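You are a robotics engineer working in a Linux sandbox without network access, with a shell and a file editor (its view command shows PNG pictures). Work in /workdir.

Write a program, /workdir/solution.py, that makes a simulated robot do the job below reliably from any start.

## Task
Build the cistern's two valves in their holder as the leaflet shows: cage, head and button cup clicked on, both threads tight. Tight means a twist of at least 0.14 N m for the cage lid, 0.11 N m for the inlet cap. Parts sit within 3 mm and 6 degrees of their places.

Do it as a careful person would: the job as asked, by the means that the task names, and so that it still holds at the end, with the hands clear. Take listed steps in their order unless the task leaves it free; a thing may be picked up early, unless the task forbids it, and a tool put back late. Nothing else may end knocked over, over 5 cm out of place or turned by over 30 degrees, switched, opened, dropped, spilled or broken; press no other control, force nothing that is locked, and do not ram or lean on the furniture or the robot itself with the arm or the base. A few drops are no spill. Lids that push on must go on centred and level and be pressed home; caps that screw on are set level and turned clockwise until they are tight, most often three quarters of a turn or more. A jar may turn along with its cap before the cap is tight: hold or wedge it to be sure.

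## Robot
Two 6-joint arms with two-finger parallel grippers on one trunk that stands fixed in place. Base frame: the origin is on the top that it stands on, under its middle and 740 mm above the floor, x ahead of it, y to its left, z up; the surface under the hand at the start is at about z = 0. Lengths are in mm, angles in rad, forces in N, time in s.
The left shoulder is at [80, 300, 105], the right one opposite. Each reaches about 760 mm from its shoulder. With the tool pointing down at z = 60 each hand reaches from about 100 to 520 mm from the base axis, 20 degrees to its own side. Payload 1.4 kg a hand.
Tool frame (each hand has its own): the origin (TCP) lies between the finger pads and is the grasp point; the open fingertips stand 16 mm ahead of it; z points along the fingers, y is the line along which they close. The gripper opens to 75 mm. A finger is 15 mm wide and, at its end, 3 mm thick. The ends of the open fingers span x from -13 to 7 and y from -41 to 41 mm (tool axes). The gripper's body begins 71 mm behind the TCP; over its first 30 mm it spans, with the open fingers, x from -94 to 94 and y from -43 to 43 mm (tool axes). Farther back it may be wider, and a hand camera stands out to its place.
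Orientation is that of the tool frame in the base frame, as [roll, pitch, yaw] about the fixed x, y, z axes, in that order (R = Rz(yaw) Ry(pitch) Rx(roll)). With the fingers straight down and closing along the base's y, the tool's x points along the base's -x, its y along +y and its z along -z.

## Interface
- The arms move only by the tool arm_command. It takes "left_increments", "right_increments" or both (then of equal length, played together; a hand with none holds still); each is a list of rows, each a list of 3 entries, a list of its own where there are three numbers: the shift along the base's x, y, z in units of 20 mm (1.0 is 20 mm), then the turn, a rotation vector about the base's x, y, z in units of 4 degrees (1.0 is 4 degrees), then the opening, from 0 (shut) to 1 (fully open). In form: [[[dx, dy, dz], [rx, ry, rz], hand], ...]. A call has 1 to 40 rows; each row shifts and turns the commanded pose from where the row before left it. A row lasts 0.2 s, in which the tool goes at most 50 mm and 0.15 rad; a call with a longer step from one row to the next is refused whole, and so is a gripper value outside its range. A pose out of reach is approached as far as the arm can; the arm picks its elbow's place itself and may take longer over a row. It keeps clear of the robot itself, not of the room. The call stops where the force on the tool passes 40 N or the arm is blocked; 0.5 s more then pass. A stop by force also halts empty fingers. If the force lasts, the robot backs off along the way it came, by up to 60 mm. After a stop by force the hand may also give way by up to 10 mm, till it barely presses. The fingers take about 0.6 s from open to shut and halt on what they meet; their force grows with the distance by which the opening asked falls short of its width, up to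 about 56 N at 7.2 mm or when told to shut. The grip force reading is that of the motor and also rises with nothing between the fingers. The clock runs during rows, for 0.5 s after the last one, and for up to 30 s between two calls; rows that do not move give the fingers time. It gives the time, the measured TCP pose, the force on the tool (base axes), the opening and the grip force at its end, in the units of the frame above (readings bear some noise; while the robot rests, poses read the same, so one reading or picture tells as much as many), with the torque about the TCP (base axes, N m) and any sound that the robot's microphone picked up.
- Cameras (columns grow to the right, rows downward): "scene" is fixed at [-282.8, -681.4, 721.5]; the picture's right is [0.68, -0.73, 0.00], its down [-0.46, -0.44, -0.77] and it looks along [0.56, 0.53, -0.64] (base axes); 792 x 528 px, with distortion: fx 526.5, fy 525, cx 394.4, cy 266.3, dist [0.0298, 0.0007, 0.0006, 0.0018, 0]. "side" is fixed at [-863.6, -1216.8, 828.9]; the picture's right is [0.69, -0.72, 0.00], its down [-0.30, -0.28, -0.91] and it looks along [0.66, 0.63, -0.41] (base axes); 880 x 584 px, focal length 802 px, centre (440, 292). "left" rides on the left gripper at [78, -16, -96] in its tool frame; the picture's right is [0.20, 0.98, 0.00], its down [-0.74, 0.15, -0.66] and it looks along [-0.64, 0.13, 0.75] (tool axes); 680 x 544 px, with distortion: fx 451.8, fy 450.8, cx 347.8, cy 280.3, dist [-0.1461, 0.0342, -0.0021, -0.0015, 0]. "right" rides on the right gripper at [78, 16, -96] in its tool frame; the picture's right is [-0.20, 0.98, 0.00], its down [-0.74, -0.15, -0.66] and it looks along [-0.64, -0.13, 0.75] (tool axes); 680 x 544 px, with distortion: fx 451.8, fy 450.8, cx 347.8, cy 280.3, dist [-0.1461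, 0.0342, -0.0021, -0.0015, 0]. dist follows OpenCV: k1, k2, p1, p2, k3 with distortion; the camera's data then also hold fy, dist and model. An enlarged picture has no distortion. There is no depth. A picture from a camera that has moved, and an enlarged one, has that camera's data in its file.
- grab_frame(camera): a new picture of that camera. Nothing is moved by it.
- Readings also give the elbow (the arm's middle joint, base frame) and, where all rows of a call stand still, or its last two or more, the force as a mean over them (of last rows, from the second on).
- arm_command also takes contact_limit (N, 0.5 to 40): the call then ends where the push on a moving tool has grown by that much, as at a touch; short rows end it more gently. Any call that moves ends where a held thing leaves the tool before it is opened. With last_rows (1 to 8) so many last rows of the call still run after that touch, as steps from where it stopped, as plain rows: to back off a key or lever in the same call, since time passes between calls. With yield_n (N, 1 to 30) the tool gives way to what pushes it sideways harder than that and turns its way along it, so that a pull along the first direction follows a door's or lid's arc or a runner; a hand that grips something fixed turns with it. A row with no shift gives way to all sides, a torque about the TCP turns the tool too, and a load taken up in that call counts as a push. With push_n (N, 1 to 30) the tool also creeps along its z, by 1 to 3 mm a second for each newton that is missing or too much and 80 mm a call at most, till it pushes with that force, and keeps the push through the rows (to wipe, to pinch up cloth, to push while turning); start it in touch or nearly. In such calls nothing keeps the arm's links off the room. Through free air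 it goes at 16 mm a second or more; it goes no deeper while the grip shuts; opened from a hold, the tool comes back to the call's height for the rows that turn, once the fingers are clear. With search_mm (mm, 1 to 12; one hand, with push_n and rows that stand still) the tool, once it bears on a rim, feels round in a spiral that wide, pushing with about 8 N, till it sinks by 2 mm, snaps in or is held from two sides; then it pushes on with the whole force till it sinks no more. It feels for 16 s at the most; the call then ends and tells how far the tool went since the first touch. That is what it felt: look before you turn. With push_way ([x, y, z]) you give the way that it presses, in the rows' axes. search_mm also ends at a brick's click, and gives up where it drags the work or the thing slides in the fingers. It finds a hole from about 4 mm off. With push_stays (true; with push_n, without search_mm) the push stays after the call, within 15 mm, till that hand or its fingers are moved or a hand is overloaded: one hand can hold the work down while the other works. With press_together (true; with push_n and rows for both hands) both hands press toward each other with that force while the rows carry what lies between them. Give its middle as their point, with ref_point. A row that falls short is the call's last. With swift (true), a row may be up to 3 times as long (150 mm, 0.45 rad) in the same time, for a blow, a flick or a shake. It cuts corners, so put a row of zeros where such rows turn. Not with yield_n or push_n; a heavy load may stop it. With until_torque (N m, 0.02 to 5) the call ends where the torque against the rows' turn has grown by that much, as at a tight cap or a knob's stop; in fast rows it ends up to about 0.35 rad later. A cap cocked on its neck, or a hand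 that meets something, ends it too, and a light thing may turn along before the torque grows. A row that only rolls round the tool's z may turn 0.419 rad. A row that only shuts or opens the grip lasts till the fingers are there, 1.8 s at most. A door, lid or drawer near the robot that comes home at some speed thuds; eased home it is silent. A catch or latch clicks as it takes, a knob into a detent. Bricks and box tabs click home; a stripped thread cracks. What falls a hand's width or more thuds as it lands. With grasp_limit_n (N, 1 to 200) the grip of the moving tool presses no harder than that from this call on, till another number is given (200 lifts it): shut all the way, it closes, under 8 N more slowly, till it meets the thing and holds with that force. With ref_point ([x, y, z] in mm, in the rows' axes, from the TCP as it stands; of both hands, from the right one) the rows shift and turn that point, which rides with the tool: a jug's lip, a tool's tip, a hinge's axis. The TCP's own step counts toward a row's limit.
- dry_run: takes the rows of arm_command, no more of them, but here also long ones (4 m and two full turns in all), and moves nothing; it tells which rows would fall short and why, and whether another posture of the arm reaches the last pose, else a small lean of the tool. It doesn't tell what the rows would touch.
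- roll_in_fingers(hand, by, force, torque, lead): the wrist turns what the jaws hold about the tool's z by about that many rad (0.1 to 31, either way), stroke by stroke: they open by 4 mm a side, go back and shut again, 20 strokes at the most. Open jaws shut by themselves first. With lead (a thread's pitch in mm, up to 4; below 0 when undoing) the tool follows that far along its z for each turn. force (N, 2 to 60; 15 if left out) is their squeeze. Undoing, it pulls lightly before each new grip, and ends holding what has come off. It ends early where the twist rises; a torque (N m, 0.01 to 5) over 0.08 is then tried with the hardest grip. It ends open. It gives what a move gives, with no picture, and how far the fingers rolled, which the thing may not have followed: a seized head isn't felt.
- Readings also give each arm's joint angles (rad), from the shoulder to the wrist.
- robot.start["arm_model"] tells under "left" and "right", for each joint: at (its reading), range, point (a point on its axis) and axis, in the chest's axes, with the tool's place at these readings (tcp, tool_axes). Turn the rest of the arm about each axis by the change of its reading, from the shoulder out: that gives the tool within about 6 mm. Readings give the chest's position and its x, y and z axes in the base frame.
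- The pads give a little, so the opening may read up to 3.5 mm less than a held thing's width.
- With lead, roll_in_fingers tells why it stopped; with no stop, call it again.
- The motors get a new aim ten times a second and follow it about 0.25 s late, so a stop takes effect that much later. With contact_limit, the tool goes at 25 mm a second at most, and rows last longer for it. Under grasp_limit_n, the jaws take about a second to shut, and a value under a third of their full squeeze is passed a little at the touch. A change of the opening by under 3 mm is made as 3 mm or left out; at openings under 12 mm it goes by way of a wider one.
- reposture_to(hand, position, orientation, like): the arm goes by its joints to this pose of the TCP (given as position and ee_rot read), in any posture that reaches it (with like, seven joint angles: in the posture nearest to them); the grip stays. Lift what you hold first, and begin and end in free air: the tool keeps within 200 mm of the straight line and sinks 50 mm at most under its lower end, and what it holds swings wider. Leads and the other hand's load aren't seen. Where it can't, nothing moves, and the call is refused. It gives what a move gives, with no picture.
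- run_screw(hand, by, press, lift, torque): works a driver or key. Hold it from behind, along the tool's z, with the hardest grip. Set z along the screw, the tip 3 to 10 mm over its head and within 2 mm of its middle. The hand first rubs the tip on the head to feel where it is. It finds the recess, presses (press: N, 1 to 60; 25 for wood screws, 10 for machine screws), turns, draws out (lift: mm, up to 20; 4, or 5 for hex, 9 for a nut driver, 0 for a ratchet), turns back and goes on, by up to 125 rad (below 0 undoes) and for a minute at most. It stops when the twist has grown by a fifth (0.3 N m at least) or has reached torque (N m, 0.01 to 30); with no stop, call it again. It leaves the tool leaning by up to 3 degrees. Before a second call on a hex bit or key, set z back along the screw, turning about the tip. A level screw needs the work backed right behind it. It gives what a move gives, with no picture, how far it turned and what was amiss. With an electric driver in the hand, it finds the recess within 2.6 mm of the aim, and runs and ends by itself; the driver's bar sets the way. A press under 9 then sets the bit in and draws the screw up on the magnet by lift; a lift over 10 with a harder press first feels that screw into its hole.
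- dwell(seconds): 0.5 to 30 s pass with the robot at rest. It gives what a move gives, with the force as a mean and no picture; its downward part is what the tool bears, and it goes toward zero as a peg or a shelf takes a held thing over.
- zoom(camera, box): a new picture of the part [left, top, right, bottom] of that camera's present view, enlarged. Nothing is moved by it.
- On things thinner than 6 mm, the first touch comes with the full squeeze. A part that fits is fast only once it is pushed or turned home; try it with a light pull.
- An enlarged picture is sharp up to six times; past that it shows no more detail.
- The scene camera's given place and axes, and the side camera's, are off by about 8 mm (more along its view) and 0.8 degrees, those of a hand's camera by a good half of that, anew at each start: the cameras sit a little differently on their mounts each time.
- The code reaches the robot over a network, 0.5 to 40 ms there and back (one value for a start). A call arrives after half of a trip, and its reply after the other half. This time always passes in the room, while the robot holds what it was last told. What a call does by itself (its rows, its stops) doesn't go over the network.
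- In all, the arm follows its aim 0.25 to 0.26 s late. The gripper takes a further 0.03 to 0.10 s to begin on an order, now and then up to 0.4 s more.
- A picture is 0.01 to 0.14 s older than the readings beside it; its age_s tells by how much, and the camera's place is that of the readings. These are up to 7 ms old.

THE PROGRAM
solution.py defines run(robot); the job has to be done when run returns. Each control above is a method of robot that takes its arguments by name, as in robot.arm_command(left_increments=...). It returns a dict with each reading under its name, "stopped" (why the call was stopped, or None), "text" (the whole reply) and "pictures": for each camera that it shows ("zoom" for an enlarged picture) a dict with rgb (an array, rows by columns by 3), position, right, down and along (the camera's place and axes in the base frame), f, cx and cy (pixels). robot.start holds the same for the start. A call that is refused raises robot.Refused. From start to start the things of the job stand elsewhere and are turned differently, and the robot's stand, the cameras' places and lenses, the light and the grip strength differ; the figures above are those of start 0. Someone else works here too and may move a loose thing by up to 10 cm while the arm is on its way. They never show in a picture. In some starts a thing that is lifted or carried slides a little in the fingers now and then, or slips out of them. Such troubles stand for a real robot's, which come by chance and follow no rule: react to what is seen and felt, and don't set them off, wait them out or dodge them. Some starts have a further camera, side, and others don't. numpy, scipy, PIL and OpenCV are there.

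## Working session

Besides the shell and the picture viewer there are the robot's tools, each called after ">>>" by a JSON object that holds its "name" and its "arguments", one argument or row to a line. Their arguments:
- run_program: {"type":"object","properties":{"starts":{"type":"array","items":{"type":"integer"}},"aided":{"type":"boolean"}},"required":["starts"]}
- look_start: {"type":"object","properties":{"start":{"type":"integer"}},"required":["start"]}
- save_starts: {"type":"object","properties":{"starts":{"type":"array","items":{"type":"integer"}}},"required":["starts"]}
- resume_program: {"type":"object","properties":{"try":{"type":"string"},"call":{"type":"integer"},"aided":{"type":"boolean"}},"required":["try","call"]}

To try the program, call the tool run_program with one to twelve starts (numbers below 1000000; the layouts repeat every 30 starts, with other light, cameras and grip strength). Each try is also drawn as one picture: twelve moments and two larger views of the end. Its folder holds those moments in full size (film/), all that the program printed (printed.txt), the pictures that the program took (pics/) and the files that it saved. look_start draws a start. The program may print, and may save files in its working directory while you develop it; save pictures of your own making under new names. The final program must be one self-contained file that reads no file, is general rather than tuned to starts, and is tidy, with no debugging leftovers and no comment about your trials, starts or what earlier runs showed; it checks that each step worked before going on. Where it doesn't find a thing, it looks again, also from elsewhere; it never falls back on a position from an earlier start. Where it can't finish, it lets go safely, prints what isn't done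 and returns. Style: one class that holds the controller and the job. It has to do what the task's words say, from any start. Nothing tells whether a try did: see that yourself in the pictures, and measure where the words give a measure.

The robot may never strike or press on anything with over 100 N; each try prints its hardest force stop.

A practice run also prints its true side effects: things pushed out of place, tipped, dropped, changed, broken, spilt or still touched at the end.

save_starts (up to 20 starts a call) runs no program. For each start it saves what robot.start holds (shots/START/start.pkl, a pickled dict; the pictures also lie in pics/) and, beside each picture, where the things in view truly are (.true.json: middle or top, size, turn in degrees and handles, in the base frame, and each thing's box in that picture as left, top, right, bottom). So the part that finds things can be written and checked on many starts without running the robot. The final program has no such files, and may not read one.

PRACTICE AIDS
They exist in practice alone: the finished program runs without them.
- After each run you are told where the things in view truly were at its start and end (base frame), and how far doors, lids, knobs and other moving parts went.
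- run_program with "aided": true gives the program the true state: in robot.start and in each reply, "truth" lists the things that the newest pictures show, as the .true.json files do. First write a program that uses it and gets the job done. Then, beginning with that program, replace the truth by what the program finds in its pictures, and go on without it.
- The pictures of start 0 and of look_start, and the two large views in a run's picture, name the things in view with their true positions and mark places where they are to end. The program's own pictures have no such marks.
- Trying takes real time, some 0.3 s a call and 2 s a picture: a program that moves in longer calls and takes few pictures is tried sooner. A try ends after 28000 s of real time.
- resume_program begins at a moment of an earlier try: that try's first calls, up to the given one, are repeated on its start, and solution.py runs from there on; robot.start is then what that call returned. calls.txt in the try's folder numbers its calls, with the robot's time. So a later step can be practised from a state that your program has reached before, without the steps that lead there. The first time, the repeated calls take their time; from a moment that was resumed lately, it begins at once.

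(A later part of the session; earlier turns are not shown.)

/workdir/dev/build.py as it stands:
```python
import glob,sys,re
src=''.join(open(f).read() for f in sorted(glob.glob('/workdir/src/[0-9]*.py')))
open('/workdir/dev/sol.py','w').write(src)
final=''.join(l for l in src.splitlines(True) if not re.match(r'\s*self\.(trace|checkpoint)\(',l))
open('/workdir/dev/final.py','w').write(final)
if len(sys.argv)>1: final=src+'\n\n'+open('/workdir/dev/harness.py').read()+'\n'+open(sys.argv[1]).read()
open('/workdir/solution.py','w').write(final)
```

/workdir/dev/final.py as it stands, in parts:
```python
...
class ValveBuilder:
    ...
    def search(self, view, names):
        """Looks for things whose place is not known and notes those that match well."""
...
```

```bash
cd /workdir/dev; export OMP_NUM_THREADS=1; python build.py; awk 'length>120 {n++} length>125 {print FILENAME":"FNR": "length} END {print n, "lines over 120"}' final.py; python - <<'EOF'
import ast,re
s=open('final.py').read(); t=ast.parse(s)
names=[n.name for n in ast.walk(t) if isinstance(n,(ast.FunctionDef,ast.ClassDef))]+[x.id for n in t.body if isinstance(n,ast.Assign) for tg in n.targets for x in ast.walk(tg) if isinstance(x,ast.Name)]
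print('unused',[n for n in names if len(re.findall(r'\b%s\b'%n,s))<2])
for f in ast.walk(t):
    if isinstance(f,ast.FunctionDef):
        st={x.id for x in ast.walk(f) if isinstance(x,ast.Name) and isinstance(x.ctx,ast.Store)}|{a.arg for a in f.args.args}
        ld={x.id for x in ast.walk(f) if isinstance(x,ast.Name) and isinstance(x.ctx,ast.Load)}
        if st-ld-{'_','self'}: print(f.name,st-ld-{'_','self'})
at=set(re.findall(r'self\.(\w+)',s)); print('attr once',[a for a in at if len(re.findall(r'\b%s\b'%a,s))<2])
print([l for l in s.split('\n') if re.search(r'start \d|run \d|trial|debug|print\(',l)])
EOF
cat ../src/2_shapes.py | sed -n 60,382p
```

```text
final.py:516: 127
final.py:814: 126
final.py:912: 126
final.py:1302: 126
final.py:1367: 129
final.py:1394: 127
final.py:1401: 128
final.py:1663: 126
final.py:1885: 127
final.py:2372: 127
final.py:2380: 131
32 lines over 120
unused ['__init__']
attr once []
["            print(f'Stopped: {setback}. Not done:', ', '.join(name for name in STEPS if name not in self.built))"]

def blocks_rays(name, start, end, shrink):
    """Which of the segments from start to end (in the thing's frame) pass through it."""
    model = shape(name)
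    start, way = start[:, None], (end - start)[:, None] + 1e-9
    hit = np.zeros(len(start), bool)
    if len(model.tubes):
        z0, z1, inner, outer = model.tubes.T
        a, b = (z0 - start[..., 2]) / way[..., 2], (z1 - start[..., 2]) / way[..., 2]
        enter, leave = np.maximum(np.minimum(a, b), 0), np.minimum(np.maximum(a, b), 1)
        ww, sw, ss = ((u[..., :2] * v[..., :2]).sum(-1) for u, v in ((way, way), (start, way), (start, start)))
        near, first, last = (ss + t * (2 * sw + t * ww) for t in (np.clip(-sw / ww, enter, leave), enter, leave))
        hit |= ((enter < leave) & (near < (outer - shrink) ** 2)
                & (np.maximum(first, last) > (inner + shrink * (inner > 0)) ** 2)).any(1)
    if len(model.boxes):
        middle, half = (model.boxes[:, :3] - start) / way, (model.boxes[:, 3:] - shrink) / abs(way)
        hit |= (np.maximum((middle - half).max(-1), 0) < np.minimum((middle + half).min(-1), 1)).any(1)
    return hit


def outline(name, eye, every=1):
    """Visible edge points seen from the eye, their normals across the view, and which of them are on the
    silhouette (there the normal points outward)."""
    model = shape(name)
    edges = [model.edges[::every]]
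    radius, z = model.walls[::every].T
    seen = radius < np.hypot(eye[0], eye[1])
    for side in (-1, 1):
        angle = np.arctan2(eye[1], eye[0]) + side * np.arccos(radius[seen] / np.hypot(eye[0], eye[1]))
        edges.append(np.c_[radius[seen] * np.cos(angle), radius[seen] * np.sin(angle), z[seen],
                           np.tile([0, 0, 1], (seen.sum(), 1))])
    edges = np.vstack(edges)
    sight = unit(eye - edges[:, :3])
    seen = ~blocks_rays(name, edges[:, :3] + .8 * sight, eye, .3)
    points, normals, sight = edges[seen, :3], unit(np.cross(edges[seen, 3:], sight[seen])), sight[seen]
    beside = points + np.reshape([-.5, .5, -1.8, 1.8], (4, 1, 1)) * normals
    solid = blocks_rays(name, np.vstack(beside - 400 * sight), np.vstack(beside + 400 * sight), 0).reshape(4, -1)
    rim = solid[0] != solid[1]
    keep = rim | solid.all(0)               # a crease right beside the silhouette cannot be told from it
    return points[keep], np.where(solid[1][:, None], -normals, normals)[keep], rim[keep]


@lru_cache(None)
def template(name, azimuth, polar):
    """Points just inside and just outside a thing's silhouette, for a direction of view given in degrees."""
    model = shape(name)
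    sight = apply(turn('z', np.radians(azimuth)) @ turn('y', np.radians(polar)), (0, 0, 1))
    points, normals, rim = outline(name, model.middle + (350 + model.radius) * sight)
    inside = points[~rim] if model.colour != 'wood' else points[rim] * (.5, .5, 1)
    gap = 5 if model.colour == 'wood' else 2.2
    inside, outside = np.vstack([points[rim] - gap * normals[rim], inside[::3]]), points[rim] + gap * normals[rim]
    if model.colour == 'chrome':            # its sides mirror the table
        inside = inside[inside[:, 2] > min(model.height - 5, inside[:, 2].max() - 1)]
    return np.array([p[np.linspace(0, len(p) - 1, 32).astype(int)] for p in (inside, outside)]).reshape(-1, 3)


def resting(name, tilt):
    """A part tilted on a level face, its middle over the origin."""
    rim = np.array(PARTS[name][1] + [(PEGS.get(name, 0), 0 if name in PEGS else shape(name).height / 2)], float)
    pose = turn('y', tilt) @ shift(-shape(name).middle)
    return shift(0, 0, -apply(pose, np.insert(rim, 1, 0, 1))[:, 2].min()) @ pose


@lru_cache(None)
def rests(name):
    """The poses in which a thing can rest on a level face."""
    if name not in PARTS:
        return {'upright': np.eye(4)}
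    tubes, tilts = shape(name).tubes, np.radians(np.arange(30, 156))
    bottom, top, inner, outer = np.r_[tubes, [[0, PEG_LENGTH, 0, PEGS.get(name, 0) * 1.13]]].T
    centre = np.average((bottom + top) / 2, weights=(top - bottom) * (outer ** 2 - inner ** 2))
    high = [apply(resting(name, tilt), (0, 0, centre))[2] for tilt in tilts]
    lows = sorted((i for i in range(1, len(tilts) - 1) if high[i - 1] > high[i] <= high[i + 1]), key=high.__getitem__)
    states = {'upright': 0, **dict(zip(('lying', 'leaning'), tilts[lows]))}
    if name not in PEGS and not np.allclose(tubes[:, 2:], tubes[::-1, 2:]):
        states['upside down'] = np.pi
    return {label: resting(name, tilt) for label, tilt in states.items()}


def may_lean(name, pose):
    """Is a loose thing's tilt uncertain? Even upright, a part on a narrow peg may lean on something."""
    return abs(pose[2, 2]) < .99 or name in PEGS


# ---------------------------------------------------------------- pictures

@lru_cache(None)
def hue_tables():
    """For each hue, how well every pair of log ratios matches it; shine pales a colour, shade deepens it."""
    grid = np.stack(np.meshgrid(*[np.arange(-128, 128) / 64] * 2, indexing='ij'), -1)
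    plain, match = np.array(HUES['plain']), {}
    for name, hue in HUES.items():
        way = hue - plain + 1e-6
        low, high = {'table': (.8, 1.6), 'wood': (.65, 1.5)}.get(name, (.55, 1.6))
        along = np.clip((grid - plain) @ way / (way @ way), low, high)
        match[name] = 1 / (.03 + norm(grid - plain - along[..., None] * way)) ** 4
    return {name: (m / sum(match.values())).astype(np.float32) for name, m in match.items()}


def make_view(picture, table):
    """A picture freed of distortion, with its pixels' hues relative to the table's."""
    rgb, f, centre = picture['rgb'], picture['f'], np.array([picture['cx'], picture['cy']]) - .5
    if 'dist' in picture:
        lens = np.array([[f, 0, centre[0]], [0, picture['fy'], centre[1]], [0, 0, 1]])
        ideal = np.array([[f, 0, centre[0]], [0, f, centre[1]], [0, 0, 1]])
        maps = cv2.initUndistortRectifyMap(lens, np.array(picture['dist']), None, ideal, rgb.shape[1::-1], cv2.CV_32FC1)
        rgb = cv2.remap(rgb, *maps, cv2.INTER_CUBIC, borderMode=cv2.BORDER_REPLICATE)
    image = cv2.GaussianBlur(rgb.astype(np.float32), (0, 0), .8)
    tone = cv2.transform(np.log(image + 6), np.float32([[1, -1, 0], [0, -1, 1], [1 / 3] * 3]))
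    sample = tone[::6, ::6].reshape(-1, 3)
    sample = sample[norm(sample[:, :2] - table[:2]) < .15]
    for reach in (.12, .07):
        alike = sample[(norm(sample[:, :2] - table[:2]) < reach) & (abs(sample[:, 2] - table[2]) < .8)]
        if len(alike) > 600:
            table = np.median(alike, 0)
    tone -= np.float32(table)
    tone[..., 0] += .11 * np.minimum(tone[..., 2], 0) ** 2 - .03 * np.minimum(tone[..., 2], 0)   # shade takes the table's tint
    cell = np.clip(tone[..., :2] * 64 + 128.5, 0, 255).astype(np.uint16)
    u, _, v = np.linalg.svd(np.c_[picture['right'], picture['down'], picture['along']])
    pose = shift(picture['position'])
    pose[:3, :3] = u @ v
    return SimpleNamespace(image=image, f=f, centre=centre, pose=pose, table=table, colours={},
                           hue=cell[..., 0] * 256 + cell[..., 1], light=tone[..., 2].copy(),
                           fingers=np.zeros(rgb.shape[:2], bool), tool=None, arm=np.zeros((0, 4)))


def colour_map(view, colour):
    """For each pixel, how surely it has that colour."""
    if colour not in view.colours:
        match = hue_tables()['plain' if colour in BRIGHTNESS else colour].ravel()[view.hue]
        if colour in BRIGHTNESS:
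            low, high = BRIGHTNESS[colour]
            match *= np.clip((view.light - low) / .2 + .5, .35, 1) * np.clip((high - view.light) / .2 + .5, 0, 1)
        view.colours[colour] = match
    return view.colours[colour]


def matching(view, name):
    """For each pixel, how surely it has the colour of that thing; NaN on the fingers."""
    return np.where(view.fingers, np.float32('nan'), colour_map(view, shape(name).colour))


def project(view, points):
    """Pixels of points given in the camera's frame."""
    return points[..., :2] / np.maximum(points[..., 2:], 1) * view.f + view.centre


def pixels_at(image, uv, outside):
    x, y = np.moveaxis((uv + .5).astype(np.int32), -1, 0)
    rows, columns = image.shape
    within = (x > 2) & (y > 2) & (x < columns - 3) & (y < rows - 3)
    return np.where(within, image[y * within, x * within], outside)


def find_edges(view, uv, across, reach, colour=None, rim=None):
    """Distance along 'across' from each pixel to the likeliest edge within reach, and that edge's strength.
    On a silhouette, edges with the colour inside and not outside are preferred."""
    steps = np.arange(-reach - 1.5, reach + 1.6, .5)
    spots = (uv[:, None] + across[:, None] * steps[:, None]).astype(np.float32)
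    along = (across[:, None, ::-1] * (1.5, -1.5)).astype(np.float32)
    strip = sum(cv2.remap(view.image, spots + k * along, None, cv2.INTER_LINEAR, borderMode=cv2.BORDER_REPLICATE)
                for k in (-1, 0, 1)) / 3
    slope, steps = norm(strip[:, 4:] - strip[:, :-4]) / 2, steps[3:-3]
    peak = (slope[:, 1:-1] >= slope[:, :-2]) & (slope[:, 1:-1] > slope[:, 2:])
    score = np.sqrt(slope[:, 1:-1]) * peak * np.exp(-(steps / reach) ** 2)
    if colour is not None:
        inner, outer = (pixels_at(colour_map(view, colour), spots[:, 3:-3] + k * across[:, None], .5) for k in (-2, 2))
        score *= np.where(rim[:, None], (.2 + inner) * (1.3 - outer), 1)
    best, rows = score.argmax(1), np.arange(len(uv))
    a, b, c = (slope[rows, best + k] for k in range(3))
    found = score.max(1) > 0
    return (steps[best] + .25 * (a - c) / np.minimum(a - 2 * b + c, -1e-6)) * found, b * found


def edge_slopes(view, points, normals):
    """For edge points in the camera's frame: their pixels, the picture's direction across each edge, and how many
    pixels it moves that way for each mm that the point moves."""
    uv = project(view, points)
    normals = unit(normals - unit(points) * (normals * unit(points)).sum(1)[:, None])
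    across = unit(normals[:, :2])
    return uv, across, np.c_[across, -(across * points[:, :2]).sum(1) / points[:, 2]] * view.f / points[:, 2:]


def finger_corners(opening):
    return np.array([[[(front, side * (opening / 2 + inner), z), (front, side * (opening / 2 + outer), z),
                       (back, side * (opening / 2 + outer), z), (back, side * (opening / 2 + inner), z)]
                      for z, front, back, inner, outer in FINGER] for side in (-1, 1)])


def finger_mask(view, tool, opening):
    """The pixels that the fingers cover; 'tool' is the tool's pose in the camera's frame."""
    mask = np.zeros(view.hue.shape, np.uint8)
    for finger in project(view, apply(tool, finger_corners(opening))):
        for a, b in zip(finger, finger[1:]):
            cv2.fillConvexPoly(mask, np.int32(cv2.convexHull(np.float32(np.r_[a, b])) * 16), 1, shift=4)
    return mask


def fit_fingers(view, tool, opening):
    """Corrects the tool's pose in the camera's frame from the fingers' silhouettes; also gives their match."""
    edges = np.vstack([line(a, b) for finger in finger_corners(opening)
                       for a, b in [*zip(finger[:-1].reshape(-1, 3), finger[1:].reshape(-1, 3)),
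                                    *zip(finger[0], np.roll(finger[0], 1, 0))]])
    dark = colour_map(view, 'chrome')

    def silhouette(pose):
        points = apply(pose, edges[:, :3])
        uv, across, slope = edge_slopes(view, points, np.cross(edges[:, 3:] @ pose[:3, :3].T, points))
        mask = finger_mask(view, pose, opening)
        out = pixels_at(mask, uv - 2 * across, 1) - pixels_at(mask, uv + 2 * across, 1).astype(float)
        keep = (out != 0) & (uv[:, 1] < BODY_ROW)
        return points[keep], uv[keep], (across * out[:, None])[keep], (slope * out[:, None])[keep]

    def refine(pose):
        for reach in (12, 9, 6, 4, 3, 2, 2):
            points, uv, across, slope = silhouette(pose)
            offset, strength = find_edges(view, uv, across, reach)
            weight = np.minimum(strength / 10, 1) / (1 + (offset / (.3 * reach)) ** 2)
            jacobian, prior = np.c_[np.cross(points, slope), slope], np.array([3e5] * 3 + [1.] * 3)
            away = change(np.eye(4), pose @ inverse(tool))
            pose = twist(np.linalg.solve(jacobian.T * weight @ jacobian + np.diag(prior),
                                         jacobian.T * weight @ offset - prior * away)) @ pose
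        return pose, np.mean((abs(offset) < .7) & (strength > 3))

    def align(pose):
        points, uv, across, _ = (a[::3] for a in silhouette(pose))
        moves = np.mgrid[-12:12.1:.6, -12:12.1:.6].reshape(2, -1).T
        moved = uv + moves[:, None] * view.f / points[:, 2:]
        score = (pixels_at(dark, moved - 4 * across, 0) - pixels_at(dark, moved + 4 * across, 0)).mean(1)
        return shift(*moves[score.argmax()], 0) @ pose

    return max((refine(align(shift(0, 0, z) @ tool)) for z in range(-20, 21, 4)), key=lambda fit: fit[1])


def behind_spheres(eyes, points, spheres):
    """For each eye and point: is one of the spheres (middle, radius) between them?"""
    sight, middles = points - eyes[..., None, :], spheres[:, :3] - eyes[..., None, :]
    along = unit(sight) @ np.swapaxes(middles, -1, -2)
    return ((along > 0) & (along < norm(sight)[..., None])
            & (norm(middles)[..., None, :] ** 2 - along ** 2 < (spheres[:, 3] + 1.5) ** 2)).any(-1)


def hidden(view, points, others):
    """Which points (base frame) lie outside the picture, or behind the fingers, the other arm or other things."""
    uv = project(view, apply(inverse(view.pose), points))
    fingers = pixels_at(view.fingers.view(np.uint8), uv, 2)
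    out = (fingers == 2) | (fingers == 1) & (apply(inverse(view.tool), points)[:, 0] < FINGER[0, 1] + 1)
    eye = view.pose[:3, 3]
    start = points + 1.5 * unit(eye - points)
    for other in others:
        back = inverse(other.pose)
        out |= blocks_rays(other.name, apply(back, start), apply(back, eye), -.3)
    return out | behind_spheres(eye, points, view.arm)


def in_line(view, name, pose, things):
    """The things that may stand between the camera and that thing."""
    def cone(n, p):
        way = apply(p, shape(n).middle) - view.pose[:3, 3]
        size = np.hypot(shape(n).radius, shape(n).height / 2)
        return unit(way), np.arcsin(min(1, size / norm(way))), norm(way), size
    way, spread, far, size = cone(name, pose)
    cones = [(thing, *cone(thing.name, thing.pose)) for thing in things if thing.name != name]
    return [t for t, w, s, f, z in cones if np.arccos(min(1, w @ way)) < spread + s and f - z < far + size]


def fit_shape(view, name, pose, frame, sigma, others, slack=2.5, squash=np.eye(4)):
    """Fits a thing's edges to the picture, from a pose that is right to within the slack. The thing may leave that
    pose by about sigma: turns and shifts along the axes of 'frame'. Gives the pose, how well it matches and what the
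    picture alone tells about it, or None where too little of it shows."""
    model, camera, prior, e = shape(name), inverse(view.pose) @ squash, pose, np.zeros(6)
    others = in_line(view, name, pose, others)
    pixel = norm(apply(camera @ pose, model.middle)) / view.f
    stiffness, colour = 1 / np.square(sigma), model.colour if model.colour != 'chrome' else None
    for i, r in enumerate(r for r in (25, 18, 13, 9, 6, 4, 3, 2, 2) if r <= max(9, 1.2 * slack / pixel)):
        if i % 2 == 0:
            points, normals, rim = outline(name, apply(inverse(pose), view.pose[:3, 3]), int(2.5 * pixel + .5) or 1)
            seen = ~hidden(view, apply(pose, points), others)
            share = seen.mean() if len(seen) else 0
            points, normals, rim = points[seen], normals[seen], rim[seen]
            if rim.sum() < 12:
                return None
        relative = camera @ pose
        uv, across, slope = edge_slopes(view, apply(relative, points), normals @ relative[:3, :3].T)
        offset, strength = find_edges(view, uv, across, r, colour, rim)
        weight = np.minimum(strength / 10, 1) ** 2 / (1 + (offset / (.45 * r)) ** 2) ** 2
        weight *= np.where(rim | (r < 4.5) | (colour is None), 1, .2)
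        slope = slope @ relative[:3, :3]
        jacobian = np.c_[np.cross(points, slope), slope]
        information, pull = jacobian.T * weight @ jacobian, jacobian.T * weight @ offset
        carry, measured = adjoint(inverse(pose) @ frame), pose
        e = e + np.linalg.solve(carry.T @ information @ carry / r + np.diag(stiffness), carry.T @ pull / r - stiffness * e)
        pose = frame @ twist(e) @ inverse(frame) @ prior
    sharp = np.minimum(strength / 4, 1) * np.exp(-(offset / max(1.3, .45 / pixel)) ** 2)
    inner, outer = (pixels_at(colour_map(view, model.colour), uv + k * across / pixel, .5) for k in (-1.5, 1.5))
    filled = inner[points[:, 2] > model.height - 3] if model.colour == 'chrome' else inner[rim]
    around = pixels_at(colour_map(view, 'table'), uv + 3 * across / pixel, .5)
    return SimpleNamespace(name=name, pose=pose, share=share, strain=norm(e / sigma), uv=uv, free=around[rim].mean(),
                           rim=sharp[rim].mean(), creases=sharp[~rim].sum() / max(1, (~rim).sum()),
                           filled=filled.sum() / max(1, len(filled)), spilled=outer[rim].mean(), support=(sharp - .5).sum(),
                           relative=inverse(view.pose) @ measured, information=information, pull=pull)


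def rank_poses(view, name, poses, match):
    """How well each pose's silhouette covers the matching pixels; unknown pixels are NaN in 'match'."""
    model, eye = shape(name), view.pose[:3, 3]
    sight = unit(((eye - apply(poses, model.middle))[:, None] @ poses[:, :3, :3])[:, 0])
    azimuth, polar = np.arctan2(sight[:, 1], sight[:, 0]), np.arccos(sight[:, 2])
    if name in PARTS:
        poses, azimuth = poses @ turn('z', azimuth), 0 * azimuth
    keys, index = np.unique(np.rint(np.degrees(azimuth) / 30 % 12) * 100 + np.degrees(polar) // 8, return_inverse=True)
    templates = np.float32([template(name, key // 100 * 30, key % 100 * 8 + 4) for key in keys])
    relative, scores = np.float32(inverse(view.pose) @ poses), []
    for i in range(0, len(poses), 2000):
        batch = relative[i:i + 2000]
        points = templates[index[i:i + 2000]] @ np.swapaxes(batch[:, :3, :3], 1, 2) + batch[:, None, :3, 3]
        values = pixels_at(match, project(view, points), np.nan).reshape(len(batch), 2, -1)
        known = (values == values).sum(2)
        mean = np.nansum(values, 2) / (known + 3)
        scores.append((mean[:, 0] - mean[:, 1]) * (known.min(1) >= 13))
    return np.concatenate(scores)
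```

```bash
cd /workdir; ls; ls dev | head -100; wc -l src/*.py solution.py
```

```text
dev
pics
runs
shots
sol_046.py
solution.py
src
src_052
src_bak_040
src_bak_044
src_bak_046
start0
__pycache__
arm1.py
arm2.py
ba.py
ba0.pkl
ba1.py
ba2.pkl
ba2.py
ba2cams.pkl
build.py
cr.py
e_body.py
e_dry.py
e_job.py
e_res.py
e_seal.py
e_show.py
e_survey.py
e_thr.py
ed.py
exp.py
final.py
final_051.py
fing.pkl
fing.py
fr.py
harness.py
hv.py
kin.py
lg.py
lq.py
mont.py
mv.py
ov.py
prof2.py
prof3.py
refine.py
refine2.py
replay.py
res.sh
seal.py
seal2.py
sm.sh
sol.py
t1.py
t10.py
t11.py
t12.py
t13.py
t14.py
t15.py
t16.py
t17.py
t18.py
t19.py
t2.py
t20.py
t21.py
t3.py
t30.py
t4.py
t40.py
t41.py
t42.py
t43.py
t45.py
t46.py
t47.py
t48.py
t49.py
t5.py
t50.py
t51.py
t52.py
t53.py
t54.py
t55.py
t56.py
t6.py
t7.py
t8.py
t9.py
truth.py
vis0.py
   340 src/1_base.py
   382 src/2_shapes.py
   211 src/3_more.py
   220 src/4_core.py
   575 src/5_see.py
   166 src/6_plan.py
   526 src/7_act.py
  2407 solution.py
  4827 total
```

```bash
cd /workdir/dev; cat build.py; cat ed.py; awk 'length>120 {print FILENAME": "FNR": "length}' ../src/[0-9]*.py
```

```text
import glob,sys,re
src=''.join(open(f).read() for f in sorted(glob.glob('/workdir/src/[0-9]*.py')))
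open('/workdir/dev/sol.py','w').write(src)
final=''.join(l for l in src.splitlines(True) if not re.match(r'\s*self\.(trace|checkpoint)\(',l))
open('/workdir/dev/final.py','w').write(final)
if len(sys.argv)>1: final=src+'\n\n'+open('/workdir/dev/harness.py').read()+'\n'+open(sys.argv[1]).read()
open('/workdir/solution.py','w').write(final)
def sub(p,*pairs):
    p='/workdir/src/'+__import__('glob').glob(p+'*.py',root_dir='/workdir/src')[0]; s=open(p).read()
    for a,b in zip(pairs[::2],pairs[1::2]):
        assert s.count(a)==1,(p,a,s.count(a)); s=s.replace(a,b)
    open(p,'w').write(s)
def method(p,name,text):
    "replaces a whole method/function"
    import re
    p='/workdir/src/'+__import__('glob').glob(p+'*.py',root_dir='/workdir/src')[0]; s=open(p).read()
    m=re.search(r'^( *)def %s\(.*?(?=^\1(?:def |# ---|@|class )|^[^ \n]|\Z)'%name,s,re.S|re.M); assert m,name
    old=m.group(0); tail=old[len(old.rstrip('\n')):]
    open(p,'w').write(s[:m.start()]+(text.strip('\n')+tail if text else '')+s[m.end():])
../src/1_base.py: 302: 122
../src/2_shapes.py: 176: 127
../src/2_shapes.py: 351: 123
../src/2_shapes.py: 359: 124
../src/3_more.py: 92: 126
../src/3_more.py: 190: 126
../src/3_more.py: 198: 123
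../src/4_core.py: 192: 123
../src/4_core.py: 196: 123
../src/5_see.py: 12: 122
../src/5_see.py: 79: 121
../src/5_see.py: 107: 124
../src/5_see.py: 149: 126
../src/5_see.py: 214: 129
../src/5_see.py: 241: 127
../src/5_see.py: 248: 128
../src/5_see.py: 260: 121
../src/5_see.py: 303: 122
../src/5_see.py: 320: 125
../src/5_see.py: 388: 123
../src/5_see.py: 450: 124
../src/5_see.py: 507: 125
../src/5_see.py: 510: 126
../src/5_see.py: 525: 125
../src/6_plan.py: 157: 127
../src/6_plan.py: 158: 122
../src/7_act.py: 90: 124
../src/7_act.py: 196: 122
../src/7_act.py: 322: 140
../src/7_act.py: 339: 122
../src/7_act.py: 341: 124
../src/7_act.py: 490: 127
../src/7_act.py: 498: 131
```

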